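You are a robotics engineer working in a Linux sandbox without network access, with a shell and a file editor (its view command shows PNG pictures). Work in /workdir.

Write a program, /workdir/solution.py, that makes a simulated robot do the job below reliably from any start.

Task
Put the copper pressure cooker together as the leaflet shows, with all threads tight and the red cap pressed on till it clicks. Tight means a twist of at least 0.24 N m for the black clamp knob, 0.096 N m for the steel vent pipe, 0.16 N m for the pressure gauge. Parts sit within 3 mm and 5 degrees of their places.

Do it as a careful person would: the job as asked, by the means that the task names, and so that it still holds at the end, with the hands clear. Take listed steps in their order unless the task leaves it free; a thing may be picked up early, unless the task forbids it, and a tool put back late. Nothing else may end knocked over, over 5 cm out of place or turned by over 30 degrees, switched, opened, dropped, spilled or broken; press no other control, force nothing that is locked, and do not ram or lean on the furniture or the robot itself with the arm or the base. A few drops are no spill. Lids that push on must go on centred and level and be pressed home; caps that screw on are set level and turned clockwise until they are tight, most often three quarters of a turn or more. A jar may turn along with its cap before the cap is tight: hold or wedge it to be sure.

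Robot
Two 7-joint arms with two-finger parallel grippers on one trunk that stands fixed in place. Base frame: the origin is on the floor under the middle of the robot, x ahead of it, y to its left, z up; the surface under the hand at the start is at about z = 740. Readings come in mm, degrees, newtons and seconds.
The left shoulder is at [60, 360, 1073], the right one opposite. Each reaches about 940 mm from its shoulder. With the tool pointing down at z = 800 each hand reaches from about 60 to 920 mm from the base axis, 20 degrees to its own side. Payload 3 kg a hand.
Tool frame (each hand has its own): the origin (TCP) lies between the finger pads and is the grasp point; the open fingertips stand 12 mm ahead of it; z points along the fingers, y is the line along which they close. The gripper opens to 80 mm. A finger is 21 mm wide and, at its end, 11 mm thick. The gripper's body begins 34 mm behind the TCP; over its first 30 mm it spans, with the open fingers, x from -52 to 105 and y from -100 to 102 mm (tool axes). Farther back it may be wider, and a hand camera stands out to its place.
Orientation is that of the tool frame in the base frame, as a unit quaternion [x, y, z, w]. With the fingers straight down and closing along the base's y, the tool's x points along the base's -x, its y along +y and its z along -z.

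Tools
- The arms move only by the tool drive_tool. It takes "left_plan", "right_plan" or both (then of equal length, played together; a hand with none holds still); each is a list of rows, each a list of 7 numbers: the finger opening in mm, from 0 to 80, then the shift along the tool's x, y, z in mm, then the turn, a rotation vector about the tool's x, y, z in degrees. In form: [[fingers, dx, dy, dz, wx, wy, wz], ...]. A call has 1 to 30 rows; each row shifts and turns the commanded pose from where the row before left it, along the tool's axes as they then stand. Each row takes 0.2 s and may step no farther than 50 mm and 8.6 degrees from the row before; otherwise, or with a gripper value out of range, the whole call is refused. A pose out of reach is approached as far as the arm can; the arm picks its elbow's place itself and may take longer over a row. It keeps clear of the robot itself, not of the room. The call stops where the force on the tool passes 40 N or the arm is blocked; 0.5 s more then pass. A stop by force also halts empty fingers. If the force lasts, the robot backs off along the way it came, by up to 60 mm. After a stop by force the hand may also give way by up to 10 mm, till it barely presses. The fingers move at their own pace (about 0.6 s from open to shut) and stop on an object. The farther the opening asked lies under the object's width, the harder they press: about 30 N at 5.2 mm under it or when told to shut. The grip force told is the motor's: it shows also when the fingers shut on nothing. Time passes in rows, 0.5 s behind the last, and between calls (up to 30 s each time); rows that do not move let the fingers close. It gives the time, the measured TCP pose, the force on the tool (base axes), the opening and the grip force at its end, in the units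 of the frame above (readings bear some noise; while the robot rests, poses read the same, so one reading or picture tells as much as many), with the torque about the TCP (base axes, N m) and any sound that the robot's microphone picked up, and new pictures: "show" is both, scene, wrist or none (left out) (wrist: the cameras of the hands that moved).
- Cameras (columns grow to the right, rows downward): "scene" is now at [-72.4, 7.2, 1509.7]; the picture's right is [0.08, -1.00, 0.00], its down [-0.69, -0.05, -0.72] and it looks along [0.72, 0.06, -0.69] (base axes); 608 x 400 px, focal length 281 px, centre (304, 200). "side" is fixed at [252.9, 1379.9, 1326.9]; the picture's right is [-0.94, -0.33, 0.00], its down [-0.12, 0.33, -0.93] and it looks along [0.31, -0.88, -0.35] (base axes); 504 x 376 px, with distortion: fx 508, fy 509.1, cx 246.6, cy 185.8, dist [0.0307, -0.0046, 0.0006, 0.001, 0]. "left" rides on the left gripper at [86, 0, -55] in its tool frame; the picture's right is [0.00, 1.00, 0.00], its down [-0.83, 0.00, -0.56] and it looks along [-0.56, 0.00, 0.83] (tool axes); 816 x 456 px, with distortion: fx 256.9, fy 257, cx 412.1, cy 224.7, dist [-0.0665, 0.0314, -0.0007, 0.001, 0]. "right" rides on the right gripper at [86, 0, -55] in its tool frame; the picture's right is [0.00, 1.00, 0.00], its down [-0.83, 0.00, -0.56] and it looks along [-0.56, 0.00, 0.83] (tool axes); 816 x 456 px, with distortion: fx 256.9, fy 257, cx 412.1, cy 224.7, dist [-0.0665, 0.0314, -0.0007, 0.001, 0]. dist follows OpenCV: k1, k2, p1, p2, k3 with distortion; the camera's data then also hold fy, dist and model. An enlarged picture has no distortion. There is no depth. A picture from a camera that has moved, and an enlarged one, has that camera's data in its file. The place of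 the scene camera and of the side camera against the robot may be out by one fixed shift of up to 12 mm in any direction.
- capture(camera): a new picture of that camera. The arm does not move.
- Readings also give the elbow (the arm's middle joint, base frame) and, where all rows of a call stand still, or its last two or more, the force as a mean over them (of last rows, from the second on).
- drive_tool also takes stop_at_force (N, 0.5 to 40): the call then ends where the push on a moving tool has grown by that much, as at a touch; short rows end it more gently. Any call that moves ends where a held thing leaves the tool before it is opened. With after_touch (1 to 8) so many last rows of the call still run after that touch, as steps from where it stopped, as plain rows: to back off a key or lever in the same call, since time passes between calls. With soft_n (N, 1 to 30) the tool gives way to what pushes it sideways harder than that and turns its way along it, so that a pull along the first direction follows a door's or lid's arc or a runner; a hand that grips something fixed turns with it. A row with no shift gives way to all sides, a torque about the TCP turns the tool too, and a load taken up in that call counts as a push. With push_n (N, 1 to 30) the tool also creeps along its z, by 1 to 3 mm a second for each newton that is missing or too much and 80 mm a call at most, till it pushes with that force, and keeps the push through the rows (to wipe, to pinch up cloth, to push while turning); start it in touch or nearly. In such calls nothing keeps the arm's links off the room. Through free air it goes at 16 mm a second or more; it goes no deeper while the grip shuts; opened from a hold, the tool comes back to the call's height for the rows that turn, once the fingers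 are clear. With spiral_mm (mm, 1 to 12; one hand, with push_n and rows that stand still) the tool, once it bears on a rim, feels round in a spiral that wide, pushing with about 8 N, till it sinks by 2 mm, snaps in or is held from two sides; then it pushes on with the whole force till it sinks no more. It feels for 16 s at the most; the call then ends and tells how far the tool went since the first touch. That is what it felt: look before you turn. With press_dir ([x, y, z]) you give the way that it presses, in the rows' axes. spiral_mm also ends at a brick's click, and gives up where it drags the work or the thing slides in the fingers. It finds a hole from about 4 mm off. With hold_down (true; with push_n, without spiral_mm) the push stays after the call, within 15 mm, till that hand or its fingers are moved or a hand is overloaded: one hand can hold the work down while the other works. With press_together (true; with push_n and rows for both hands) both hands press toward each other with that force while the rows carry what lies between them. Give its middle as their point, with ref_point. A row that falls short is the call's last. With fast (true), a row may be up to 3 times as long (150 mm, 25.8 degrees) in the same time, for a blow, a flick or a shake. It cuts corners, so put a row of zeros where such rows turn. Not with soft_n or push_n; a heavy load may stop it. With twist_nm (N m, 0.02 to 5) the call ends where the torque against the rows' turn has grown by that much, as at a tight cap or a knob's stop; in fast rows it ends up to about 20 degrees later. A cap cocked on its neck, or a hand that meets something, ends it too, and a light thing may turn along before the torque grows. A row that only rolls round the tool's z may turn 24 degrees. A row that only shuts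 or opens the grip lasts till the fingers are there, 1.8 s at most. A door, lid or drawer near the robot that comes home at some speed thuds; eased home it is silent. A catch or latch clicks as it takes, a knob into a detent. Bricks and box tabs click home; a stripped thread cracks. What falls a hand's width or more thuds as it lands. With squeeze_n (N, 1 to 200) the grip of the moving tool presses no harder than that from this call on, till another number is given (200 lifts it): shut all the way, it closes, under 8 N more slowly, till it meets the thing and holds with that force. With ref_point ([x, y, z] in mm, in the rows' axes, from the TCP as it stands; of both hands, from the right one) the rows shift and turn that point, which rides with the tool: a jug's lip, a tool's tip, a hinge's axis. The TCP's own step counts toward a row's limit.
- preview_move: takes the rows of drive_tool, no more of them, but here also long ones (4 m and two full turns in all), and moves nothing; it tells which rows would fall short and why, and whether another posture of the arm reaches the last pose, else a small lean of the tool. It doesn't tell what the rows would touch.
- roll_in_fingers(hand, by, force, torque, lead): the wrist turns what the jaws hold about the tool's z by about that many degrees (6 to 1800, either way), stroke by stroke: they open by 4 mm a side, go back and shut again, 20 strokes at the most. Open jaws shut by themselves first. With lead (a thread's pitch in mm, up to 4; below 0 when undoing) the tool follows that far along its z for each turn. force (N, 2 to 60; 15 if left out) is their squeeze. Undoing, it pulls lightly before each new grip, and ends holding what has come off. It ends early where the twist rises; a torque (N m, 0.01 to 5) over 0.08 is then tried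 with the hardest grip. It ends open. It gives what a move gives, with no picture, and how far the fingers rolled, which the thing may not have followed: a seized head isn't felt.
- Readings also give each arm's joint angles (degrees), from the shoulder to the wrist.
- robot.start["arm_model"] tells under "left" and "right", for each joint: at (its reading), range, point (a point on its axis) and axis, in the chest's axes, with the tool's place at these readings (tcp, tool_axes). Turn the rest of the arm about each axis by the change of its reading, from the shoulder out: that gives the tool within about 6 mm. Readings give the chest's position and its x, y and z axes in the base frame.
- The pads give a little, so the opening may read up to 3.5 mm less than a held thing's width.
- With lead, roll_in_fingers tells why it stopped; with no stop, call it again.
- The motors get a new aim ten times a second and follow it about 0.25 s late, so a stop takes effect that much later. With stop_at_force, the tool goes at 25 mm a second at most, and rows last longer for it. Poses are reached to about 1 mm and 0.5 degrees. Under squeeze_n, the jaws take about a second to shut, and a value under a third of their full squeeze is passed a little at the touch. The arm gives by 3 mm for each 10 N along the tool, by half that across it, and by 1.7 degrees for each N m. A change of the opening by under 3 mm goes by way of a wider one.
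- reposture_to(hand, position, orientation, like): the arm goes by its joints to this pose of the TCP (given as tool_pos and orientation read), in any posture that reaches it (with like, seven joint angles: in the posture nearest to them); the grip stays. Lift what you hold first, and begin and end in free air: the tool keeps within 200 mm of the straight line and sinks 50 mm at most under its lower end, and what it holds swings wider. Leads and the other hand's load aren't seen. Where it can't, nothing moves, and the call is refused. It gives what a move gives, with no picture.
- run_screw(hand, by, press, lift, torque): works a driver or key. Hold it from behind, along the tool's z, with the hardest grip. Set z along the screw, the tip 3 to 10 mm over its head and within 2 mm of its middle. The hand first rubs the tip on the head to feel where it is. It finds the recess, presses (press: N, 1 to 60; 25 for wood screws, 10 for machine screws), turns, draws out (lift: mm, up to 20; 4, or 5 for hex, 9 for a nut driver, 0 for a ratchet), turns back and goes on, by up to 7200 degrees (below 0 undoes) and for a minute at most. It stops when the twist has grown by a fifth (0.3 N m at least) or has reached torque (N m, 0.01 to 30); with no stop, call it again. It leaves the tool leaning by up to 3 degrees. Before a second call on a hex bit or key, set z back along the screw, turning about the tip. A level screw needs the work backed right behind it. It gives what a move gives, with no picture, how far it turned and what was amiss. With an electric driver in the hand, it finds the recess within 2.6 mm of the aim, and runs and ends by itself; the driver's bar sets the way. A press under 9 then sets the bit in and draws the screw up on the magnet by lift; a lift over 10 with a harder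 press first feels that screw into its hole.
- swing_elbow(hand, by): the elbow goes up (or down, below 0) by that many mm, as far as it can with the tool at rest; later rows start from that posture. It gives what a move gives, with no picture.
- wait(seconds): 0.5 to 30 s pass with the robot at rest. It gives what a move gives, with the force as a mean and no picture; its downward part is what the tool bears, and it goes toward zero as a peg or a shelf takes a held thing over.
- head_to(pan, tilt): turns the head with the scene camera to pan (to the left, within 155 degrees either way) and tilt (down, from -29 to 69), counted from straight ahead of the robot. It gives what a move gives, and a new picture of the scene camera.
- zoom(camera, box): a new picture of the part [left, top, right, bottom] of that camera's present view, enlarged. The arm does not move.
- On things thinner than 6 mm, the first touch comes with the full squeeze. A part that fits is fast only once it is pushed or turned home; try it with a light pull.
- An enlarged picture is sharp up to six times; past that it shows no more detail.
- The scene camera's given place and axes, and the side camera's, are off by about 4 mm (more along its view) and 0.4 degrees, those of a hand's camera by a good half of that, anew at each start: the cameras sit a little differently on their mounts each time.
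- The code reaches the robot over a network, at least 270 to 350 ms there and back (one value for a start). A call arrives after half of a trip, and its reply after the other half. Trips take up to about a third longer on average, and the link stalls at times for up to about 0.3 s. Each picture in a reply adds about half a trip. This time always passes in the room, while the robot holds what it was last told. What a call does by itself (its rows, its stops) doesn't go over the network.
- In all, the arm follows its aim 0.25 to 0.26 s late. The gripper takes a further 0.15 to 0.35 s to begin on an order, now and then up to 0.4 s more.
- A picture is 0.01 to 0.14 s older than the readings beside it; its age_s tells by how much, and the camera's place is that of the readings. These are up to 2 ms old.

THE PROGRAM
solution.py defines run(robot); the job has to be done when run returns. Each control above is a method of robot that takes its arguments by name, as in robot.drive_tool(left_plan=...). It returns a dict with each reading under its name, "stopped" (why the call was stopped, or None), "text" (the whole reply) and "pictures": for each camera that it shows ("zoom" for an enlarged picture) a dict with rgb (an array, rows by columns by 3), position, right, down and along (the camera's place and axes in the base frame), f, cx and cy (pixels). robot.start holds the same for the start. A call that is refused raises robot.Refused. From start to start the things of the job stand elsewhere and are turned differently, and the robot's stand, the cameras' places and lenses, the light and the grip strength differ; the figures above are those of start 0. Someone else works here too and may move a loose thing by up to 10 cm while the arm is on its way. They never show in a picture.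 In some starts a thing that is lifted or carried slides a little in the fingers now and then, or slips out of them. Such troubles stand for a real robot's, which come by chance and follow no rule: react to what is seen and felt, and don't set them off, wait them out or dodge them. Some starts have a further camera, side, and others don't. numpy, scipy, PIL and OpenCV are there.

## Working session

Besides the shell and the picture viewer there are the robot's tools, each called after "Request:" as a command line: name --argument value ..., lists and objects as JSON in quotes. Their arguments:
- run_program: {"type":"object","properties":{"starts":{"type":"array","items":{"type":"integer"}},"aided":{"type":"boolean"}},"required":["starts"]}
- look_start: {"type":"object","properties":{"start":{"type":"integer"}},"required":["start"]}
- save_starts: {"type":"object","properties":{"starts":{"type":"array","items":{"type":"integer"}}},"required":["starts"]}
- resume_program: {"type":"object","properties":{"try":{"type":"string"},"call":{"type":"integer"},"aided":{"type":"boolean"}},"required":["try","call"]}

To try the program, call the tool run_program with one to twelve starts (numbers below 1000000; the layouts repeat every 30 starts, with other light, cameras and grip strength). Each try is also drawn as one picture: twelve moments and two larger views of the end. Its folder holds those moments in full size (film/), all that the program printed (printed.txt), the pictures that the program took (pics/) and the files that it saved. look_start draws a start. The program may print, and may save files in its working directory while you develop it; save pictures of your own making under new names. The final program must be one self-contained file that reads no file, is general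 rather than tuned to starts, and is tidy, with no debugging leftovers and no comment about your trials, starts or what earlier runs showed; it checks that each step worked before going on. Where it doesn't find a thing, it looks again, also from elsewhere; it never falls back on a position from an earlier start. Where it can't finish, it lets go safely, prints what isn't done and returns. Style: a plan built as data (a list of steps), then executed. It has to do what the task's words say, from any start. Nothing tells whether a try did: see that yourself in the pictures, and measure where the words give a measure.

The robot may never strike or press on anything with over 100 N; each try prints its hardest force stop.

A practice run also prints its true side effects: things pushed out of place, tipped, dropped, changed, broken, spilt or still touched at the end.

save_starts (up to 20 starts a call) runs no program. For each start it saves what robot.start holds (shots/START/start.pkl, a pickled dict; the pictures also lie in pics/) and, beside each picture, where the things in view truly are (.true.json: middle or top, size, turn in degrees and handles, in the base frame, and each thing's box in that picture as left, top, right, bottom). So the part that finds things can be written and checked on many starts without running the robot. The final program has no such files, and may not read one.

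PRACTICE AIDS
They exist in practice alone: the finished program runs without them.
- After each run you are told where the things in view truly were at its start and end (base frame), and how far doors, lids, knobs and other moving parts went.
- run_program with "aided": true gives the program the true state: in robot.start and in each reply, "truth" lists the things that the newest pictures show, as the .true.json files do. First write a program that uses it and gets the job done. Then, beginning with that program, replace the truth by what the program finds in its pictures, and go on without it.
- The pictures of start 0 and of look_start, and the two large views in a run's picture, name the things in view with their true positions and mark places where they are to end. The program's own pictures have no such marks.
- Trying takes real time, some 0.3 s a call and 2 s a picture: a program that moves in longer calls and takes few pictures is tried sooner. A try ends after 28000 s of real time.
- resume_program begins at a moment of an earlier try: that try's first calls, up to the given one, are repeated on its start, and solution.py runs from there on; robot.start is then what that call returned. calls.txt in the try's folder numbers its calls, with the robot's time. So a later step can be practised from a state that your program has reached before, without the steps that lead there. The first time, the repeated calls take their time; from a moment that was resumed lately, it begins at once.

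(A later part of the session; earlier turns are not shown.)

```bash
cd /workdir; cat src/f_parts.py src/g_cell.py
```

```text
# ---------------------------------------------------------------------------------------------
# The parts. Each has its origin in the middle of its foot; the pot's handles and the lid's ears lie along x.
# ---------------------------------------------------------------------------------------------

STUDS = [(-110.0, 0.0), (110.0, 0.0)]
PIPE_POST, CAP_POST, GAUGE_POST = (-43.45, -30.45), (43.45, -30.45), (0.0, 53.0)
TURN_STEP = 15
GRIP_GAP = 4.5
SMALL_LEANS = (0, 8, -8, 16, -16, 25, -25, 35, -35, 45, -45)
ALL_LEANS = (*SMALL_LEANS, *range(55, 170, 10), *range(-55, -170, -10), 180)


def hexagon(radius, at):
    return toward(np.arange(30.0, 390, 60))[:, :2] * radius + at


def post(radius, bottom, top, at):
    return Lathe([(0, bottom), (radius, bottom), (radius, top - 1), (radius - 1, top), (0, top)], at=at)


def lobes():
    angles = np.arange(0.0, 360, 10)
    return toward(angles)[:, :2] * (16.6 - 1.28 * np.cos(np.radians(6 * angles)))[:, None]


POT = Shape(
    Lathe([(0, 0), (76, 0), (77.7, 1), (77.7, 86), (90.5, 86), (90.5, 93.75), (87.4, 93.75), (87.4, 89.7),
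           (76.25, 89.7), (76.25, 6.1), (74, 4), (0, 4)], creases=(5, 6, 7, 8, 9)),
    *[block((0.71 * x, 1.14 * x), (-23.3, 23.3), (73.4, 83.9), creases=False) for x, _ in STUDS],
    *[post(3.97, 83, 120, at) for at in STUDS])
TRIVET = Shape(block((-66.9, 66.9), (-1.5, 1.5), (0, 15.6)), block((-1.5, 1.5), (-66.9, 66.9), (0, 15.5)))
INSERT = Shape(Lathe([(0, 0), (70.9, 0), (71.7, 36), (70.1, 36), (69.3, 4.8), (3.95, 3), (3.95, 49), (9.85, 49),
                      (9.85, 61.3), (0, 61.3)], creases=(3, 4, 8)))
RING = Shape(Lathe([(76.4, 0), (85.5, 0), (85.5, 9.8), (76.4, 9.8)], creases=(2, 3)))
LID = Shape(
    Lathe([(0, 0), (74, 0), (74, 6.9), (89.1, 6.9), (89.1, 10.7), (76.9, 10.7), (71.4, 17), (50, 18), (0, 18)], (4, 5)),
    Lathe([(0, 17), (13.8, 17), (13.8, 20.8), (6.75, 20.8), (6.75, 34.2), (12.7, 34.2), (15.7, 36.6), (15.7, 45.3),
           (13.3, 48.8), (0, 48.8)]),
    *[Lathe([(4.9, 7), (14.65, 7), (14.65, 10.6), (4.9, 10.6)], (2, 3), at) for at in STUDS],
    Prism(hexagon(7.8, PIPE_POST), 16, 19.35), post(2.55, 17, 27.9, PIPE_POST),
    Prism(hexagon(8.9, GAUGE_POST), 16, 19.45), post(4.7, 17, 28.7, GAUGE_POST),
    cylinder(10.9, 16, 19.5, CAP_POST, creases=(2,)), post(5.95, 17, 27.3, CAP_POST),
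    unseen=[block((0.78 * x, 0.93 * x), (-12, 12), (6.6, 11.1)) for x, _ in STUDS])
KNOB = Shape(Prism(lobes(), 9.5, 17, creases=False), Prism(0.88 * lobes(), 7.8, 18.4),
             Lathe([(4.2, 0), (9.6, 0), (9.6, 10.5), (9.8, 11.5), (9.8, 18.55), (4.2, 18.55)], creases=(0, 1, 4, 5)))
PIPE = Shape(Lathe([(0, 8), (2.8, 8), (2.8, 0), (9.9, 0), (9.9, 11.2), (3.55, 11.2), (3.55, 30), (2.45, 31.85), (0, 31.85)],
                   creases=(2, 3, 4, 5)))
CAP = Shape(Lathe([(0, 7), (6.2, 7), (6.2, 0), (10.3, 0), (10.3, 13.25), (6.1, 15.2), (0, 16)], creases=(2, 3, 4)))
GAUGE = Shape(Lathe([(0, 9), (5, 9), (5, 0), (9.3, 0), (9.3, 9.9), (5.7, 12.45), (5.7, 33.55), (18.95, 33.55), (18.95, 45.05),
                     (16.85, 45.9), (0, 45.9)], creases=(2, 3, 4, 5, 7, 8, 9)))
WEIGHT = Shape(Lathe([(0, 13.8), (4, 13.8), (5.3, 0), (13.2, 0), (13.2, 14.5), (13.2, 20.4), (5.7, 22.7), (5.7, 25.15),
                      (0, 25.6)], creases=(2, 3, 4, 5, 6, 7)))
BOARD = Shape(block((-155, 155), (-26, 26), (0, 7.6)), *[cylinder(2.25, 7, 13.3, (x, 0)) for x in range(-125, 150, 50)])
LEAFLET = Shape(block((0, 6), (-208, 208), (0, 4)), unseen=[block((6, 120), (-208, 208), (0, 300))])
SMALL_THING = Shape(cylinder(24, 0, 46))

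RED, BRASS, BLUE, BLACK, STEEL = (4.35, 1.8, 0.35), (4.4, 0.6, 1.7), (4.7, -0.9, -0.6), (4.1, 0.1, 0.2), (4.8, 0.1, 0.2)
TONE_SCATTER = (0.5, 0.5, 0.6)


@dataclass(eq=False)
class Grip:
    """A pose of the hand in a part's frame, the width between the pads, and how little it is liked."""
    pose: np.ndarray
    width: float
    cost: float

    @property
    def opening(self):
        return self.width + 2 * GRIP_GAP if self.width else SHUT


def grips(places, width, yaws=(0,), leans=SMALL_LEANS, shallows=(0,), cost=0.0):
    """Grips with the pads at one of the places, the first of which is the best, or held back by one of the shallows."""
    return [Grip(hand_pose(place, yaw, lean) @ shift(0, 0, -PAD_MIDDLE - shallow), width, cost + rank + min(abs(lean), 90) / 8 + shallow / 4)
            for rank, place in enumerate(places) for yaw in yaws for lean in leans for shallow in shallows]


def fingertips_over(place):
    """Poses of the shut hand with the lowest edge of its fingertips at a place."""
    return [Grip(hand_pose(place, 0, lean) @ shift(-10.5 * np.sign(lean), 0, -12), SHUT, abs(lean) / 2) for lean in SMALL_LEANS]


@dataclass(eq=False)
class Part:
    """A thing on the table.

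    It looks the same after each turn by its period. A large one is searched for by its edges at one
    level; a small one may also lie on its side, at one of the given tilts. Its marks have its tone.
    Once mounted, it has a seat on another part, its base, and may have been turned down a thread.
    While it is lost, it has no pose but a last one.
    """
    name: str
    shape: Shape
    period: float
    grips: list = ()
    level: float = None
    lying: tuple = ()
    tone: tuple = None
    marks: np.ndarray = None
    pose: np.ndarray = None
    last: np.ndarray = None
    base: "Part" = None
    seat: "Seat" = None
    turned: float = 0.0

    def __post_init__(self):
        self.points = self.shape.surface(np.clip(self.shape.size / 40, 2.5, 12))
        self.marks = self.points if self.marks is None else self.marks
        self.round = self.period < 90
        self.turns = np.array([turn(Z * angle) for angle in np.arange(0, 360, TURN_STEP if self.round else self.period)])
        self.radius = flat_distance(self.points, 0).max()

    @property
    def middle(self):
        return carry(self.pose, self.shape.middle)

    @property
    def root(self):
        return self.base.root if self.base else self

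    @property
    def small(self):
        return self.level is None

    def lose(self):
        self.last = self.last if self.pose is None else self.pose
        self.pose = self.base = None

    def lowest(self, pose):
        return carry(pose, self.points)[:, 2].min()

    def slanted(self, pose, tilts, step, yaws=(0,)):
        """Poses that are tilted every way, each with its lowest point as high as in the given one."""
        poses = [turn(tilt * toward(way) + Z * yaw, carry(pose, self.shape.middle)) @ levelled(pose)
                 for tilt in tilts for way in range(0, 360, step if tilt else 360) for yaw in yaws]
        return [raised(other, self.lowest(pose) - self.lowest(other)) for other in poses]

    def resting(self, place, tilt=0.0, yaw=0.0):
        """The pose with its middle over a place and its lowest point at that height."""
        pose = turn(Z * yaw) @ turn(Y * tilt)
        foot = carry(pose, self.shape.middle * Z) * [1, 1, 0] + Z * self.lowest(pose)
        return shift(place - foot) @ pose

    def motion(self, start, goal):
        """The least motion that takes it from one pose to another, or to one that is just as good."""
        here, there = carry(start, self.shape.middle * Z), carry(goal, self.shape.middle * Z)
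        motion = shift(there - here) @ swing(axis_of(start), axis_of(goal), here)
        spin = 0.0 if self.round else wrap(heading((inverse(goal) @ motion @ start)[:3, 0]), self.period)
        return turn(-spin * axis_of(goal), there) @ motion


@dataclass
class Thread:
    """Pitch, the turn down to the seat, the least torque, and the torque that 1 N of squeeze passes on."""
    pitch: float
    turn: float
    torque: float
    friction: float


@dataclass
class Seat:
    """The place of a part's foot in the frame of its base.

    Coming down, the foot may first meet the base at the entry height. Merely set on, it rests at the
    rest height. Where the hand can't follow it down, it is let go from no more than the drop.
    At a blind seat, the part hides its base from the camera on the way down. A roomy one does not centre it.
    """
    base: str
    place: tuple
    entry: float
    rest: float = None
    drop: float = 0.0
    thread: Thread = None
    blind: bool = False
    roomy: bool = False

    def pose(self, base, height=None):
        return base.pose @ shift(*self.place[:2], self.place[2] if height is None else height)


def kit():
    """The things on the table, by name."""

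    def round_grips(heights, width):
        return grips(np.outer(heights, Z), width, leans=ALL_LEANS, shallows=(0, 4.5))

    collar = toward(np.arange(0.0, 360, 20)) * 8.5 + [*CAP_POST, 19.5]
    parts = [
        Part("pot", POT, 180, level=89),
        Part("ring", RING, TURN_STEP, grips([(0, 81, 12.5)], 9, yaws=(0, 180)), level=9.8, tone=BLUE),
        Part("lid", LID, 360, grips([(0, 0, 41)], 31.4, range(0, 360, TURN_STEP)), level=12, tone=RED, marks=collar),
        Part("insert", INSERT, TURN_STEP, grips([(0, 0, 55)], 19.7) + grips([(-3, 0, 55)], 19.7, leans=(35, 45), shallows=(4.5,))
             + grips([(0, 70.7, 31)], 4.5, yaws=(0, 180), leans=(25, 35, 40), cost=4), level=36, tone=STEEL),
        Part("trivet", TRIVET, 90, grips([(0, 0, 19.5)], 25, yaws=(45,), leans=(0,))
             + grips([(16, 0, 19.5), (-16, 0, 19.5), (-45, 0, 19.5), (-58, 0, 19.5)], 3.5, cost=2), level=15.6),
        Part("board", BOARD, 180, level=7.6),
        Part("leaflet", LEAFLET, 360, level=2),
        *[Part(name, KNOB, 60, round_grips((16, 13, 9), 35.8), lying=(90, 49), tone=BLACK) for name in ("first knob", "second knob")],
        Part("vent pipe", PIPE, TURN_STEP, round_grips((11, 6), 19.8), lying=(90, 108), tone=STEEL),
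        Part("cap", CAP, TURN_STEP, round_grips((11.5, 7, 4), 20.6), lying=(90,), tone=RED),
        Part("gauge", GAUGE, TURN_STEP, round_grips((39.5, 36.5), 37.9) + round_grips((6,), 18.6), lying=(74, 90), tone=STEEL),
        Part("weight", WEIGHT, TURN_STEP, round_grips((14, 10), 26.4), lying=(90,), tone=BRASS)]
    return {part.name: part for part in parts}


# ---------------------------------------------------------------------------------------------
# The work place: what stands where, and ways for the hands that keep clear of it
# ---------------------------------------------------------------------------------------------

TABLE = 740.0
LEAST_ROOM, TRAVEL_ROOM = 1.2, 20.0
FOLDED = 25.0


def strain(slack):
    """The cost of working so near the arm's limits."""
    return np.where(slack >= LEAST_SLACK, (18 - slack).clip(0) / 2.5, np.inf)


class Cell:
    """The two hands and the things on the table.

    One hand works at a time, and may hold a part. While the cooker is slid aside, the pose of its lid is kept as vacated.
    """

    def __init__(self, robot):
        self.link = Link(robot)
        self.arms = [Arm(self.link, name) for name in ("left", "right")]
        self.cameras = {arm: Camera(arm) for arm in self.arms}
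        self.parts = kit()
        self.table_top = self.arm = self.load = self.hold = self.vacated = None

    def standing_parts(self, but=()):
        return [part for part in self.parts.values() if part.pose is not None and part not in (*but, self.load)]

    def scenery(self, but=()):
        """Shapes and poses of all that may hide something."""
        return [(part.shape, part.pose) for part in self.standing_parts(but)]

    def landmark(self, part):
        """What shows best where a part is: the lid, for the pot that it covers."""
        lid = self.parts["lid"]
        return lid if lid.base is part else part

    def relocate(self, part, pose):
        """Notes a part's new pose. All that is assembled with it has slid along."""
        slide = standing(place_of(pose) * [1, 1, 0]) @ standing(-place_of(part.pose) * [1, 1, 0])
        if part.period > 90:
            slide = turn(Z * turn_of(pose @ inverse(part.pose))[2], place_of(pose)) @ slide
        for other in self.standing_parts([part]):
            if other.root is part.root:
                other.pose = slide @ other.pose
        part.pose = pose

    @contextlib.contextmanager
    def supposing(self, part, pose):
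        """Lets a part count as being at another pose for a while, a large one with all that is assembled with it."""
        actual = {other: other.pose for other in self.parts.values()}
        if not part.small:
            self.relocate(part, pose)
        part.pose = pose
        yield
        for other in actual:
            other.pose = actual[other]

    def clearance(self, clouds, but, within):
        """For each cloud of points, how near it comes to the table or to a part."""
        least = np.minimum(clouds[..., 2].min(axis=1) - TABLE, within)
        lows, highs = (np.array([end(clouds[..., i]) for i in range(3)]) for end in (np.min, np.max))
        for part in self.standing_parts(but):
            corners = carry(part.pose, lattice(*part.shape.box.T))
            low, high = corners.min(axis=0) - within, corners.max(axis=0) + within
            if (lows < high).all() and (highs > low).all():
                near = clouds[..., 2] < high[2]
                near[near] = ((clouds[near] > low) & (clouds[near] < high)).all(axis=-1)
                np.minimum.at(least, np.nonzero(near)[0], part.shape.distance(carry(inverse(part.pose), clouds[near]), within))
        return least

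    def room(self, poses, points, but=(), within=8.0):
        """For each pose, the clearance of the points that it carries."""
        poses = np.reshape(poses, (-1, 4, 4))
        return np.concatenate([self.clearance(carry(poses[i:i + 60], points), but, within) for i in range(0, len(poses), 60)])

    def forearm_room(self, arm, joints):
        return self.clearance(arm.kinematics.forearm(joints), (), FOREARM_RADIUS + 2 * TRAVEL_ROOM) - FOREARM_RADIUS

    def bulk(self, arm):
        """Points of a hand and of what it holds, in the tool's frame."""
        points = [HAND_POINTS, finger_points(max(arm.width, arm.opening))]
        if self.load and arm is self.arm:
            points.append(carry(self.hold, self.load.points))
        return np.concatenate(points)

    def way_up(self, arm):
        """The nearest pose, level with the hand, from which it can go straight up with its load."""
        bulk = self.bulk(arm)
        for offset in sorted(lattice(spread(60, 15), spread(60, 15), [0]), key=np.linalg.norm):
            way = [offset / 2, *(offset + Z * height for height in range(0, 120, 8))]
            if self.room([shift(step) @ arm.aim for step in way], bulk).min() > LEAST_ROOM:
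                return shift(offset) @ arm.aim
        return arm.aim

    def travel(self, arm, target):
        """Goes to the target, high enough on the way to clear all things.

        The elbow is raised before the arm folds up, where it would else swing out into the room.
        """
        target = arm.within_reach([target])[0]
        straight, bulk = np.array([arm.aim, *arm.arc(arm.aim, target)]), self.bulk(arm)
        for level in straight[:, 2, 3].min() + np.arange(0, 300, 12):
            way = straight.copy()
            way[:, 2, 3] = np.maximum(way[:, 2, 3], level)
            if (self.room(way, bulk, within=TRAVEL_ROOM).min() >= TRAVEL_ROOM
                    and self.forearm_room(arm, arm.kinematics.solve(way)[0]).min() >= TRAVEL_ROOM):
                break
        rows = []
        for pose in [*arm.within_reach(way), target]:
            rows += arm.line(pose, 45 if rows and pose is not target else 25, rows[-1] if rows else None)
        folding = np.argmax(np.r_[arm.kinematics.solve(rows)[0][:, 1] < FOLDED, True])
        for stretch in (rows[:folding], rows[folding:]):
            if stretch:
                arm.raise_elbow()
                if arm.follow(stretch + stretch[-1:])["stopped"]:
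                    raise Trouble(f"the {arm.name} hand was stopped on its way")

    def park(self, arm):
        home = hand_pose((430, arm.side * 450, TABLE + 280))
        if np.linalg.norm(place_of(inverse(home) @ arm.aim)) > 10:
            self.travel(arm, home)

    def use(self, arm):
        """Parks the other hand and opens this one."""
        for other in self.arms:
            if other is not arm:
                self.park(other)
        self.arm, arm.opening = arm, OPEN

    def pose_costs(self, arm, poses, part, grip):
        """How awkward it is to come down to each of these hand poses and shut on a part; infinite where it can't be done."""
        costs = np.where((tilt_of(poses) > 100) & (np.abs(poses[:, 2, 1]) < 0.4), 0.0, np.inf)
        points = np.concatenate([HAND_POINTS, finger_points(grip.opening)])
        costs[(poses[:, 2] @ np.c_[points, np.ones(len(points))].T).min(axis=1) < TABLE + LEAST_ROOM] = np.inf
        fine = np.isfinite(costs)
        if fine.any():
            joints, slack = arm.kinematics.solve(np.concatenate([poses[fine], raised(poses[fine], 70)]))
            joints = joints[:fine.sum()]
            slack = np.minimum(slack.reshape(2, -1).min(axis=0), self.forearm_room(arm, joints) / 2)
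            costs[fine] = strain(slack) + np.abs(joints[:, 6] - arm.kinematics.limits[6].mean()) / 200
        for height, bulk, but in [(0, finger_points(grip.width), [part])] + [(height, points, []) for height in (0, 15, 35, 60)]:
            fine = np.isfinite(costs)
            if fine.any():
                room = self.room(raised(poses[fine], height), bulk, but)
                costs[fine] += np.where(room >= LEAST_ROOM, (4 - room).clip(0) / 3, np.inf)
        return costs

    def viewpoints(self, part, count=2):
        """An arm, and poses of its hand from which the camera sees a part from different sides."""
        yaws, leans, heights = lattice(np.arange(-180, 180, 30), (0, 15, 35), (95, 150)).T
        points = carry(part.pose, part.points[::max(len(part.points) // 40, 1)])
        poses = np.array([hand_pose(part.middle + Z * (height + part.shape.size / 10) - toward(yaw) * (20 + 1.5 * lean), yaw, lean)
                          for yaw, lean, height in zip(yaws, leans, heights)])
        awkwardness = leans / 15 + heights / 50
        awkwardness[self.room(poses, np.r_[HAND_POINTS, finger_points(OPEN)], within=TRAVEL_ROOM) < TRAVEL_ROOM] = np.inf
        for i in np.flatnonzero(np.isfinite(awkwardness)):
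            awkwardness[i] += 10 * np.mean(~self.cameras[self.arms[0]].view_from(poses[i]).sees(points, self.scenery([part])))
        best = (np.inf, None, [])
        for arm in self.arms:
            slack = arm.slack(np.concatenate([poses, raised(poses, 50)])).reshape(2, -1).min(axis=0)
            costs = awkwardness + strain(slack) + np.abs(wrap(yaws - arm.kinematics.twist(arm.aim))) / 300
            total, chosen = 3.0 * (arm is not self.arm), []
            for _ in range(count):
                i = costs.argmin()
                total, chosen = total + costs[i], chosen + [poses[i]]
                costs = costs + (75 - np.abs(wrap(yaws - yaws[i]))).clip(0) / 10
            best = min(best, (total, arm, chosen), key=lambda option: option[0])
        if best[1] is None:
            raise Trouble(f"no hand can get a look at the {part.name}")
        return best[1:]
```

```bash
cd /workdir; cat src/h_plan_view.py src/i_scout.py
```

```text
# ---------------------------------------------------------------------------------------------
# The table from above
# ---------------------------------------------------------------------------------------------

CELL = 2.5


class PlanView:
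    """A map of the table top, put together from several views."""

    def __init__(self, views):
        xs, ys = np.arange(440, 1100, CELL), np.arange(-740, 800, CELL)
        self.views, self.cells = views, lattice(xs, ys, [TABLE]).reshape(len(xs), len(ys), 3)

    def nearest(self, place):
        """The views that were taken nearest to a place."""
        return sorted(self.views, key=lambda view: np.linalg.norm(view.eye - place))[:4]

    def layers(self, heights, others=()):
        """For each view, its tones at these heights over the cells, and how much each counts."""
        points = self.cells + np.multiply.outer(heights, Z)
        for view in self.views:
            distance = np.linalg.norm(points - view.eye, axis=-1)
            seen = distance < 560
            seen[seen] = view.sees(points[seen] + 0.3 * Z, others)
            weight = ndimage.binary_erosion(seen, np.ones((3, 3))) * (300 / distance) ** 4
            yield view.sample(view.tones(0.8), points), weight.astype(np.float32)

    @staticmethod
    def blend(layers):
        total, weights = 0.0, 0.0
        for values, weight in layers:
            total, weights = total + values * weight[..., None], weights + weight[..., None]
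        return total / (weights + 0.02)

    def peaks(self, scores, least, apart):
        """The cells with the highest scores, the best first and no two of them near each other."""
        scores = scores.copy()
        while scores.max() > least:
            cell = np.unravel_index(scores.argmax(), scores.shape)
            yield cell
            scores[flat_distance(self.cells, self.cells[cell]) < apart] = least

    def guesses(self, part, allowed, height):
        """Upright poses, so high over the table, at which the edges of a large part suit the map, the best first."""
        grain = self.blend((grain_of(cv2.GaussianBlur(tones, (0, 0), 0.7), 1.3), weight)
                           for tones, weight in self.layers(part.level + height))
        points, directions, _ = part.shape.outline(np.array([1.0, 1.0, 3000.0]), CELL,
                                                   lambda edge: np.abs(edge[:, 2] - part.level) < 7)
        half = int(flat_distance(points, 0).max() / CELL) + 2
        yaws = [0] if part.period == TURN_STEP else spread(min(part.period, 180) / 2, 200 / half)
        best, best_yaw = np.zeros(allowed.shape), np.zeros(allowed.shape)
        for yaw in yaws:
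            template = np.zeros((2 * half + 1, 2 * half + 1, 2), np.float32)
            row, column = np.round(carry(turn(Z * yaw), points)[:, :2] / CELL + half).astype(int).T
            np.add.at(template, (row, column), toward(2 * (heading(directions) + yaw))[:, :2] * [1, -1] / len(points))
            scores = sum(cv2.filter2D(grain[..., i], -1, template[..., i], borderType=cv2.BORDER_CONSTANT) for i in (0, 1))
            best, best_yaw = np.maximum(best, scores), np.where(scores > best, yaw, best_yaw)
        return [standing(self.cells[cell] + Z * height, best_yaw[cell])
                for cell in itertools.islice(self.peaks(best * allowed, 0.2, 40), 4)]

    def ground(self, pot, board, scenery):
        """The outline of the table top, and the places on it where something small stands out."""
        beyond = np.full(self.cells.shape[:2], np.inf)
        if board.pose is not None:
            beyond = (np.abs(carry(inverse(board.pose), self.cells)) - BOARD.box[1])[..., :2].max(axis=-1)
        on_board = beyond < 0
        heights = 0.5 + board.level * on_board
        near_pot = np.abs(self.cells[..., 0] - pot.pose[0, 3]) < 170
        layers = []
        for tones, weight in self.layers(heights, scenery):
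            detail = tones - cv2.GaussianBlur(tones, (0, 0), 1.0)
            for surface, sure in ((on_board, on_board), (~on_board, ~on_board & near_pot)):
                sample = tones[sure & (weight > 0)]
                if len(sample) > 300:
                    tones[surface] -= np.median(sample, axis=0)
                else:
                    weight[surface] = 0
            weight[np.abs(beyond) < 4] = 0
            contrasts = [np.linalg.norm(tones / np.float32([0.8, 0.3, 0.3]), axis=-1),
                         np.linalg.norm(detail, axis=-1) / 0.12, np.ones_like(weight)]
            layers.append((np.stack(contrasts, axis=-1).clip(0, 1), weight))
        foreign, crisp, seen = np.moveaxis(self.blend(layers), -1, 0)
        regions, _ = ndimage.label(ndimage.binary_erosion((foreign < 0.65 * seen) & (seen > 0.7), iterations=2))
        top = regions == np.bincount(regions[regions > 0]).argmax()
        corners = cv2.boxPoints(cv2.minAreaRect(self.cells[ndimage.binary_dilation(top, iterations=2)][:, :2].astype(np.float32)))
        table_top = Prism(corners, TABLE - 1, TABLE + 200)
        inside = polygon_distance(table_top.corners, self.cells[..., :2].reshape(-1, 2)).reshape(seen.shape) < -5
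        foreign, crisp, seen = (cv2.GaussianBlur(layer * inside, (0, 0), 2.4) for layer in (foreign, crisp, seen))
        scores = np.sqrt(foreign * crisp) / seen.clip(0.8)
        return table_top, [self.cells[cell] + Z * board.level * on_board[cell]
                           for cell in itertools.islice(self.peaks(scores, 0.3, 22), 30)]


# ---------------------------------------------------------------------------------------------
# Finding the parts and keeping track of them
# ---------------------------------------------------------------------------------------------

SWEEPS = (((620, 330, 0, -12), (760, 330, 0, 0), (740, 110, 0, 0), (620, 110, 0, -12)),
          ((600, 420, 15, -12), (760, 390, 30, 0), (760, 170, -25, 0), (600, 170, -15, -12)))
SNUG, SLIDING = (1, 1, 0.3, 0.1, 0.1, 0.5), (3, 3, 0.6, 0.3, 0.3, 3)
LOOSE, IN_FINGERS = (3, 3, 2, 6, 6, 10), (1.5, 0.7, 1.5, 1.5, 3, 3)
LEAST_SUPPORT, SURE_SUPPORT, LEAST_MERIT = 0.35, 0.45, 0.39


def tone_error(part, pose, views, others=()):
    """How far the tone at a part's marks is from its own, in units of the usual scatter."""
    if part.tone is None:
        return 0.0
    marks, samples = carry(pose, part.marks), []
    for view in views:
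        seen = view.sees(marks + 0.5 * unit(view.eye - marks), [(part.shape, pose), *others])
        if seen.any():
            samples.append(view.sample(view.tones(1), marks[seen]))
    if not samples:
        return np.inf
    return float(np.linalg.norm((np.median(np.concatenate(samples), axis=0) - part.tone) / TONE_SCATTER))


def spins_of(part, pose):
    """The poses that a small part may have taken unnoticed, by turning about its axis."""
    return [pose @ turn(Z * angle) for angle in np.arange(0, part.period if part.small else 1, TURN_STEP)]


class Scout:
    """Looks for the parts with the hand cameras."""

    def __init__(self, cell):
        self.cell, self.surveys = cell, 0

    def calibrate(self):
        """Calibrates each camera, at another place if its fingers don't stand out at the first."""
        for arm in self.cell.arms:
            self.cell.use(arm)
            for place, yaw in (((620, 400), 0), ((700, 250), 40), ((560, 430), -40)):
                self.cell.travel(arm, hand_pose((place[0], arm.side * place[1], TABLE + 260), yaw))
                if self.cell.cameras[arm].calibrate():
                    break
            else:
                raise Trouble(f"the {arm.name} camera does not make out its fingers")

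    def look(self, points=None):
        cell = self.cell
        view = cell.cameras[cell.arm].look(points)
        if cell.load:
            view.blinds.append((cell.load.shape, view.tool @ cell.hold))
        return view

    def look_at(self, part):
        """A view of a part with a margin round it."""
        return self.look(carry(part.pose, part.points[::3] + 8 * unit(part.points[::3] - part.shape.middle)))

    def look_round(self, part, also_wide=False):
        """Views of a part from two sides."""
        arm, poses = self.cell.viewpoints(part)
        self.cell.use(arm)
        views = []
        for pose in poses:
            self.cell.travel(arm, pose)
            views += [self.look_at(part), self.look()] if also_wide else [self.look_at(part)]
        return views

    def survey(self):
        """Looks over the whole table for all parts, from other places than the time before."""
        cell, views = self.cell, []
        if not self.surveys:
            self.calibrate()
        for arm in sorted(cell.arms, key=lambda arm: arm is not cell.arm):
            cell.use(arm)
            for x, y, yaw, lean in SWEEPS[self.surveys % len(SWEEPS)]:
                cell.travel(arm, hand_pose((x, 40 + arm.side * y, TABLE + 260), arm.side * yaw, lean))
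                views.append(self.look())
        self.surveys += 1
        plan, pot = PlanView(views), cell.parts["pot"]
        for part in cell.parts.values():
            if not part.small and not part.base and (part is pot or pot.pose is not None):
                self.find_large(cell.landmark(part), plan)
        if pot.pose is not None:
            self.find_small(plan)
        missing = [part.name for part in cell.parts.values() if part.pose is None and (part.grips or part is pot)]
        if missing:
            raise Trouble(f"not found: {', '.join(missing)}")

    def find_large(self, part, plan):
        """Confirms a large part at the pose where it was seen last, or else searches the map for it."""
        cell = self.cell
        assembly = [other for other in cell.parts.values() if other.root is part.root]
        others = cell.scenery(assembly)

        def confirm(guesses, leeway):
            views = plan.nearest(place_of(guesses[0]))
            fits = [fit(part.shape, guess, views, leeway, 5, others) for guess in guesses]
            fits = [(support, pose) for pose, support in fits
                    if support > (LEAST_SUPPORT if part.name != "leaflet" else 0.2) and tone_error(part, pose, views, others) < 2.2]
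            return max(fits, key=lambda item: item[0])[1] if fits else None

        pose = None if part.pose is None else confirm([part.pose], SLIDING)
        if pose is None:
            allowed = np.ones(plan.cells.shape[:2], bool)
            for other in cell.standing_parts(assembly):
                if not other.small:
                    allowed &= flat_distance(plan.cells, place_of(other.pose)) > 60
            if part.name == "leaflet":
                behind = plan.cells - place_of(cell.parts["pot"].pose)
                allowed &= (behind[..., 0] > 150) & (np.abs(behind[..., 1]) < 250)
            for guess in plan.guesses(part, allowed, part.pose[2, 3] - TABLE if part.base else 0.0):
                part.last, flipped = guess if part.last is None else part.last, guess @ turn(Z * 180)
                pose = confirm({"lid": [guess, flipped], "pot": [guess if guess[0, 1] > 0 else flipped]}.get(part.name, [guess]), SLIDING)
                if pose is not None:
                    break
        if len(assembly) == 1:
            part.lose()
            part.pose = self.find_fallen(part, plan) if pose is None and part.grips and part.last is not None else pose
        elif pose is not None:
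            cell.relocate(part, pose)

    def find_fallen(self, part, plan):
        """The pose of a large part that lies on something, or leans on it, near its last pose; None if it isn't there."""
        middle, others = carry(part.last, part.shape.middle), self.cell.scenery()
        on_table, yaws = raised(part.last, TABLE - part.lowest(part.last)), [0] if part.round else [0, -8, 8]

        def search(guesses, views, offsets, blur):
            fits = [fit(part.shape, guess, views, LOOSE, 2 * blur, others)
                    for guess in best_matches(part.shape, guesses, views, offsets, others, blur)[:6]]
            return max(fits, key=lambda found: found[1] * (tone_error(part, found[0], views, others) < 2.2))

        column = Part(part.name, Shape(cylinder(part.radius + 20, 0, 170)), 360, pose=shift(*middle[:2], TABLE))
        pose, support = search(part.slanted(on_table, (0, 8, 16, 26), 45, yaws), self.look_round(column),
                               lattice(spread(24, 3), spread(24, 3), np.arange(0, 125, 3)), 2)
        if support < SURE_SUPPORT:
            pose, support = search(part.slanted(on_table, range(10, 60, 9), 24, yaws), plan.nearest(middle),
                                   lattice(spread(126, 6), spread(126, 6), [0]), 4)
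        return pose if support >= SURE_SUPPORT else None

    def find_small(self, plan):
        """Takes a close look at whatever stands out on the table, and then over the cooker, till no small part is missing."""
        cell, lid = self.cell, self.cell.parts["lid"]
        loose = [part for part in cell.parts.values() if part.small and not part.base]
        cell.table_top, places = plan.ground(cell.parts["pot"], cell.parts["board"], cell.scenery(loose))
        for part in loose:
            if part.pose is not None and part.middle[2] < TABLE + 50 and not any(flat_distance(p, part.middle) < 10 for p in places[:10]):
                part.lose()
        places = [place_of(part.seat.pose(cell.parts[part.seat.base], part.seat.rest))
                  for part in loose if part.pose is None and part.seat and part.last[2, 3] > TABLE + 50] + places
        if lid.base:
            places += [carry(lid.pose, spot) for spot in lattice(spread(66, 33), spread(66, 33), [18]) if 0 < flat_distance(spot, 0) < 80]
        for place in places:
            known = [part for part in loose if part.pose is not None]
            if len(known) < len(loose) and all(flat_distance(place, part.middle) > part.shape.size / 3 + 8 for part in known):
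                self.identify(place, [part for part in loose if part.pose is None])

    def identify(self, place, suspects):
        """Tells which of the small parts is at a place, if any, and how it rests there."""
        cell = self.cell
        try:
            views = self.look_round(Part("thing", SMALL_THING, 360, pose=shift(place)))
        except Trouble:
            return
        others, board = cell.scenery(), cell.parts["board"]
        by_board = board.pose is not None and BOARD.distance(carry(inverse(board.pose), [place]), 25)[0] < 20
        levels = np.array([0, board.level]) + TABLE - place[2] if by_board and place[2] < TABLE + 10 else [0]
        offsets = lattice(spread(17, 1.4), spread(17, 1.4), levels)

        def rated(part, guess, offsets=lattice(*[spread(2, 1)] * 3)):
            pose, support = locate(part.shape, spins_of(part, guess), views, offsets, LOOSE, others)
            doubts = (0.3 * max(tone_error(part, pose, views, others) - 1, 0) + 0.03 * (tilt_of(pose) > 10)
                      + 0.04 * max(abs(cell.room(pose, part.points)[0]) - 0.8, 0))
            return support - doubts, part, pose

        options = []
        for part in {part.shape: part for part in reversed(suspects)}.values():
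            rests = [(0, 0), (180, 0), *itertools.product([25], range(0, 360, 45)), *itertools.product(part.lying, range(0, 360, 20))]
            guesses = [part.resting(place, *rest) for rest in rests]
            guesses += [pose for guess in guesses[:2] for pose in spins_of(part, guess)[1:]]
            options += [rated(part, guess) for guess in best_matches(part.shape, guesses, views, offsets, others, 0.7)[:4]
                        if tone_error(part, guess, views, others) < 2.5]
        if options:
            merit, part, pose = max(options, key=lambda option: option[0] + option[1].shape.size / 400)
            reverse = rated(part, pose @ turn(Y * 180, part.shape.middle), np.outer(spread(8, 1), axis_of(pose)))
            merit, part, pose = reverse if reverse[0] > merit else (merit, part, pose)
            if merit > LEAST_MERIT:
                part.pose = levelled(pose) if tilt_of(pose) < 3 else pose

    def track(self, part, views, may_tilt=True):
        """The pose of a part that should be near its known one. The newest view that shows it must bear it out."""
        others = self.cell.scenery([part])
        guess = levelled(part.pose) if tilt_of(part.pose) < 2 and not part.base else part.pose
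        pose, support = guess, -1.0

        def search(guesses, leeway, rise):
            found = locate(part.shape, guesses, views, lattice(spread(8, 2), spread(8, 2), spread(rise, 2)), leeway, others)
            return found if found[1] > support + 0.05 else (pose, support)

        if tilt_of(guess) < 2 or not may_tilt:
            pose, support = search(spins_of(part, guess), SLIDING, 0)
        if may_tilt:
            pose, support = search(spins_of(part, guess), LOOSE, 4)
        if may_tilt and support < SURE_SUPPORT and not part.small:
            pose, support = search(part.slanted(guess, (5, 10, 15), 30), LOOSE, 4)
        newest = [view for view in views if len(view.outline(part.shape, pose, others)[0]) > 40][-1:] or views[-1:]
        if min(support, fit(part.shape, pose, newest, [0.05] * 6, 0.7, others)[1] * 1.4) < LEAST_SUPPORT:
            raise Trouble(f"the {part.name} is not where it was")
        return pose

    def check_hold(self):
        """Measures how the load sits in the fingers."""
        cell, part = self.cell, self.cell.load
        camera = cell.cameras[cell.arm]
        view = camera.look(carry(cell.arm.pose @ cell.hold, part.points[::3] + 6 * unit(part.points[::3] - part.shape.middle)))
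        view.blinds += cell.scenery()
        view = view.seen_from_tool()
        guesses = [turn(Y * angle, Z * PAD_MIDDLE) @ hold for angle in (0, -7, 7, -14, 14, -22, 22) for hold in spins_of(part, cell.hold)]
        slid, shifted = (locate(part.shape, guesses, [view], offsets, IN_FINGERS)
                         for offsets in (np.outer(np.arange(-2, 13), cell.arm.down), lattice(spread(10, 2), [0], spread(10, 2))))
        hold, support = shifted if shifted[1] > slid[1] + 0.06 else slid
        if support < LEAST_SUPPORT:
            raise Trouble(f"the {part.name} is not in the fingers as it should be")
        cell.hold = hold
```

```bash
cd /workdir; cat src/j_planner.py src/l_plan.py
```

```text
# ---------------------------------------------------------------------------------------------
# Choosing the hand and the grip
# ---------------------------------------------------------------------------------------------

RELAY_COST, TOPPLING = 8.0, 105
SHORTEST_STROKE, LONGEST_STROKE = 45, 240


@dataclass
class Stance:
    """A pose of the hand at a part: how far the part still has to fall, and how far the hand can turn it from there."""
    cost: float
    hand: np.ndarray = None
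    drop: float = 0.0
    stroke: float = 0.0


class Station:
    """A pose at which a part is taken, put down or turned. Short strokes add up to stroke_cost."""

    def __init__(self, cell, part, pose, drop=0.0, stroke_cost=0.0):
        self.cell, self.part, self.pose, self.stroke_cost = cell, part, pose, stroke_cost
        self.drops, self.stances = np.arange(0, drop + 1, 2.0), {}

    def stance(self, arm, grip):
        """The best way for that hand to be here with that grip."""
        if (arm, grip) not in self.stances:
            hands = np.array([raised(self.pose @ self.part.turns @ grip.pose, drop) for drop in self.drops])
            with self.cell.supposing(self.part, self.pose):
                costs = self.cell.pose_costs(arm, hands.reshape(-1, 4, 4), self.part, grip).reshape(hands.shape[:2])
            strokes, going = np.zeros(costs.shape), np.isfinite(costs)
            if self.stroke_cost:
                for steps in range(1, LONGEST_STROKE // TURN_STEP + 1):
                    going &= np.isfinite(np.roll(costs, steps, axis=1))
                    strokes += TURN_STEP * going
                costs = costs + np.where(strokes >= SHORTEST_STROKE, self.stroke_cost * SHORTEST_STROKE / strokes.clip(1), np.inf)
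            costs = costs + self.drops[:, None] * (0.67 + flat_distance(place_of(grip.pose), 0) / 150)
            best = np.unravel_index(costs.argmin(), costs.shape)
            self.stances[arm, grip] = Stance(costs[best], hands[best], self.drops[best[0]], strokes[best])
        return self.stances[arm, grip]


@dataclass
class Move:
    """One hand's visit to some stations, all with the same grip."""
    cost: float
    arm: Arm = None
    grip: Grip = None
    stations: tuple = ()

    @property
    def stances(self):
        return [station.stance(self.arm, self.grip) for station in self.stations]


class Planner:
    """Finds the moves that take a part to where it belongs."""

    def __init__(self, cell):
        self.cell = cell

    def cheapest(self, grips, stations, limit=np.inf):
        """The best move over these stations that costs less than the limit; its cost is infinite if there is none."""
        best = Move(np.inf)
        for grip, arm in itertools.product(sorted(grips, key=lambda grip: grip.cost), self.cell.arms):
            cost = grip.cost + 0.2 * (arm is not self.cell.arm)
            for station in stations:
                if cost < limit:
                    cost += station.stance(arm, grip).cost
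            if cost < limit:
                best, limit = Move(cost, arm, grip, stations), cost
        return best

    def free_place(self, part, arms, reach):
        """The place on the table with the most room for a part, within so much reach of these arms."""
        cell = self.cell
        places = lattice(np.arange(450, 950, 12), np.arange(-600, 600, 12), [TABLE])
        taken = [carry(other.pose, other.points) for other in cell.standing_parts([part])]
        if cell.vacated is not None:
            taken.append(carry(cell.vacated, cell.parts["lid"].points))
        to_things = cKDTree(np.concatenate(taken)[:, :2]).query(places[:, :2])[0]
        room = np.minimum(to_things, -polygon_distance(cell.table_top.corners, places[:, :2]) - 15) - part.radius
        distance = np.max([flat_distance(places, arm.kinematics.shoulder) for arm in arms], axis=0)
        merit = room.clip(None, 70) - 2 * (distance - reach).clip(0) - flat_distance(places, part.middle) / 50
        return places[np.where(room > 12, merit, -np.inf).argmax()] if room.max() > 12 else None

    def stopovers(self, part, tilt):
        """Stations on free places of the table, with the part upright or on its side."""
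        cell = self.cell
        places = [self.free_place(part, arms, 620 if tilt else 760) for arms in (cell.arms[:1], cell.arms[1:], cell.arms)]
        yaws = range(0, 360, 90) if tilt else [heading(part.pose[:3, 0])]
        return [Station(cell, part, part.resting(place, tilt, yaw), drop=14 * part.small)
                for place in places if place is not None for yaw in yaws]

    def first_move(self, part, targets):
        """The first move of the cheapest route to one of the targets. A part may be put down and gripped anew on the way.

        For one that is upside down and has no such route, it is a move that tips it over, or at least brings it into the open.
        """
        source = Station(self.cell, part, part.pose)
        best, limit, least = None, np.inf, min(self.cheapest(part.grips, [target]).cost for target in targets)
        for tilts in [(), (0,), (90,), (90, 0)] if part.small and tilt_of(part.pose) > 45 else [(), (0,)]:
            if limit <= least + RELAY_COST * len(tilts):
                break
            for route in itertools.product([source], *[self.stopovers(part, tilt) for tilt in tilts], targets):
                cost, moves = RELAY_COST * len(tilts), []
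                for leg in zip(route, route[1:]):
                    if cost < limit:
                        moves.append(self.cheapest(part.grips, leg, limit - cost))
                        cost += moves[-1].cost
                if cost < limit:
                    best, limit = moves[0], cost
        for tilt in (TOPPLING, 180) if part.small and tilt_of(part.pose) > 120 else ():
            for stopover in self.stopovers(part, tilt) if best is None else ():
                move = self.cheapest(part.grips, (source, stopover), limit)
                best, limit = (move, move.cost) if move.arm else (best, limit)
        if best is None:
            part.lose()
            raise Trouble(f"no hand can move the {part.name} from where it is")
        return best

    def visit(self, part, grips, pose, stroke_cost=0.0):
        """The best way to work on a part at a pose."""
        move = self.cheapest(grips, [Station(self.cell, part, pose, stroke_cost=stroke_cost)])
        if move.arm is None:
            raise Trouble(f"no hand can get at the {part.name}")
        return move

    def slide_to(self, pose):
        """The move that slides the closed cooker by its lid, till the lid has that pose."""
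        lid = self.cell.parts["lid"]
        return self.cheapest(lid.grips, [Station(self.cell, lid, lid.pose), Station(self.cell, lid, pose)])

    def slide_away_from(self, part):
        """The move that slides the closed cooker aside, if a part lies too close under it to be gripped well."""
        cell, pot, lid = self.cell, self.cell.parts["pot"], self.cell.parts["lid"]

        def gap(offset):
            return flat_distance(carry(pot.pose, pot.points) + offset, part.middle).min()

        if not lid.base or gap(0) > 45 or part.middle[2] > TABLE + 50 or self.cheapest(part.grips, [Station(cell, part, part.pose)], 5).arm:
            return None
        assembly = [other for other in cell.standing_parts() if other.root is pot]
        for offset in sorted((length * toward(way) for length in (35, 55, 75) for way in range(0, 360, 30)), key=gap, reverse=True):
            way = [shift(offset * share + Z * 5) @ pot.pose for share in (0.5, 1)]
            if gap(offset) > gap(0) + 20 and cell.room(way, pot.points, assembly).min() > 4:
                move = self.slide_to(shift(offset) @ lid.pose)
                if move.arm and move.cost < 8:
                    return move
        return None

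    def in_the_way(self, part):
        """The loose things that would be caught if this part were lifted."""
        lifted = np.array([raised(part.pose, height) for height in (4, 8, 14, 22, 32)])
        return [other for other in self.cell.standing_parts([part]) if other.grips and not other.base
                and part.shape.distance(carry(inverse(lifted) @ other.pose, other.points).reshape(-1, 3), 3).min() < 1.5
                and other.middle[2] > part.lowest(part.pose) + 4 and other.radius < part.radius]


# ---------------------------------------------------------------------------------------------
# The job
# ---------------------------------------------------------------------------------------------

ATTEMPTS = 6
KNOB_THREAD = Thread(pitch=1.25, turn=2200, torque=0.24, friction=0.016)
PIPE_THREAD = Thread(pitch=1.0, turn=1080, torque=0.096, friction=0.008)
GAUGE_THREAD = Thread(pitch=1.5, turn=1080, torque=0.16, friction=0.0175)

PLAN = [
    ("mount", "trivet", Seat("pot", (0, 0, 4.7), entry=93.75, drop=58, roomy=True)),
    ("mount", "insert", Seat("pot", (0, 0, 21.3), entry=93.75, drop=8, roomy=True)),
    ("mount", "ring", Seat("pot", (0, 0, 89.8), entry=93.75, drop=4)),
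    ("mount", "lid", Seat("pot", (0, 0, 94), entry=113, blind=True)),
    ("mount", "first knob", Seat("pot", (*STUDS[0], 104.7), entry=120, rest=113.4, thread=KNOB_THREAD)),
    ("screw", "first knob", 350),
    ("mount", "second knob", Seat("pot", (*STUDS[1], 104.7), entry=120, rest=113.4, thread=KNOB_THREAD)),
    ("screw", "second knob", 200),
    ("screw", "first knob"),
    ("screw", "second knob"),
    ("screw", "first knob"),
    ("mount", "vent pipe", Seat("lid", (*PIPE_POST, 19.9), entry=27.9, rest=23, thread=PIPE_THREAD)),
    ("screw", "vent pipe"),
    ("mount", "cap", Seat("lid", (*CAP_POST, 20.4), entry=27.3, rest=22)),
    ("press", "cap", (17, 21, 25)),
    ("mount", "gauge", Seat("lid", (*GAUGE_POST, 19.9), entry=28.7, rest=24.6, thread=GAUGE_THREAD)),
    ("screw", "gauge"),
    ("mount", "weight", Seat("lid", (*PIPE_POST, 37.4), entry=51.3)),
]


def run(robot):
    cell = Cell(robot)
    fitter, steps = Fitter(cell), list(PLAN)
    failures = 0
    while steps and failures < ATTEMPTS:
        action, name, *settings = steps[0]
        try:
            if failures:
                fitter.recover()
            if failures or not fitter.scout.surveys:
                fitter.scout.survey()
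            part = cell.parts[name]
            if action != "mount" and not part.base:
                fitter.mount(part, part.seat)
            getattr(fitter, action)(part, *settings)
            steps, failures = steps[1:], 0
        except Trouble as trouble:
            failures += 1
            print(f"{action} {name}: {trouble}.")
    if steps or fitter.faults:
        print("Not done:", "; ".join(fitter.faults + [f"{action} {name}" for action, name, *_ in steps]))
    if steps:
        with contextlib.suppress(Trouble):
            fitter.recover()
    for arm in sorted(cell.arms, key=lambda arm: arm is not cell.arm):
        with contextlib.suppress(Trouble):
            cell.park(arm)
```

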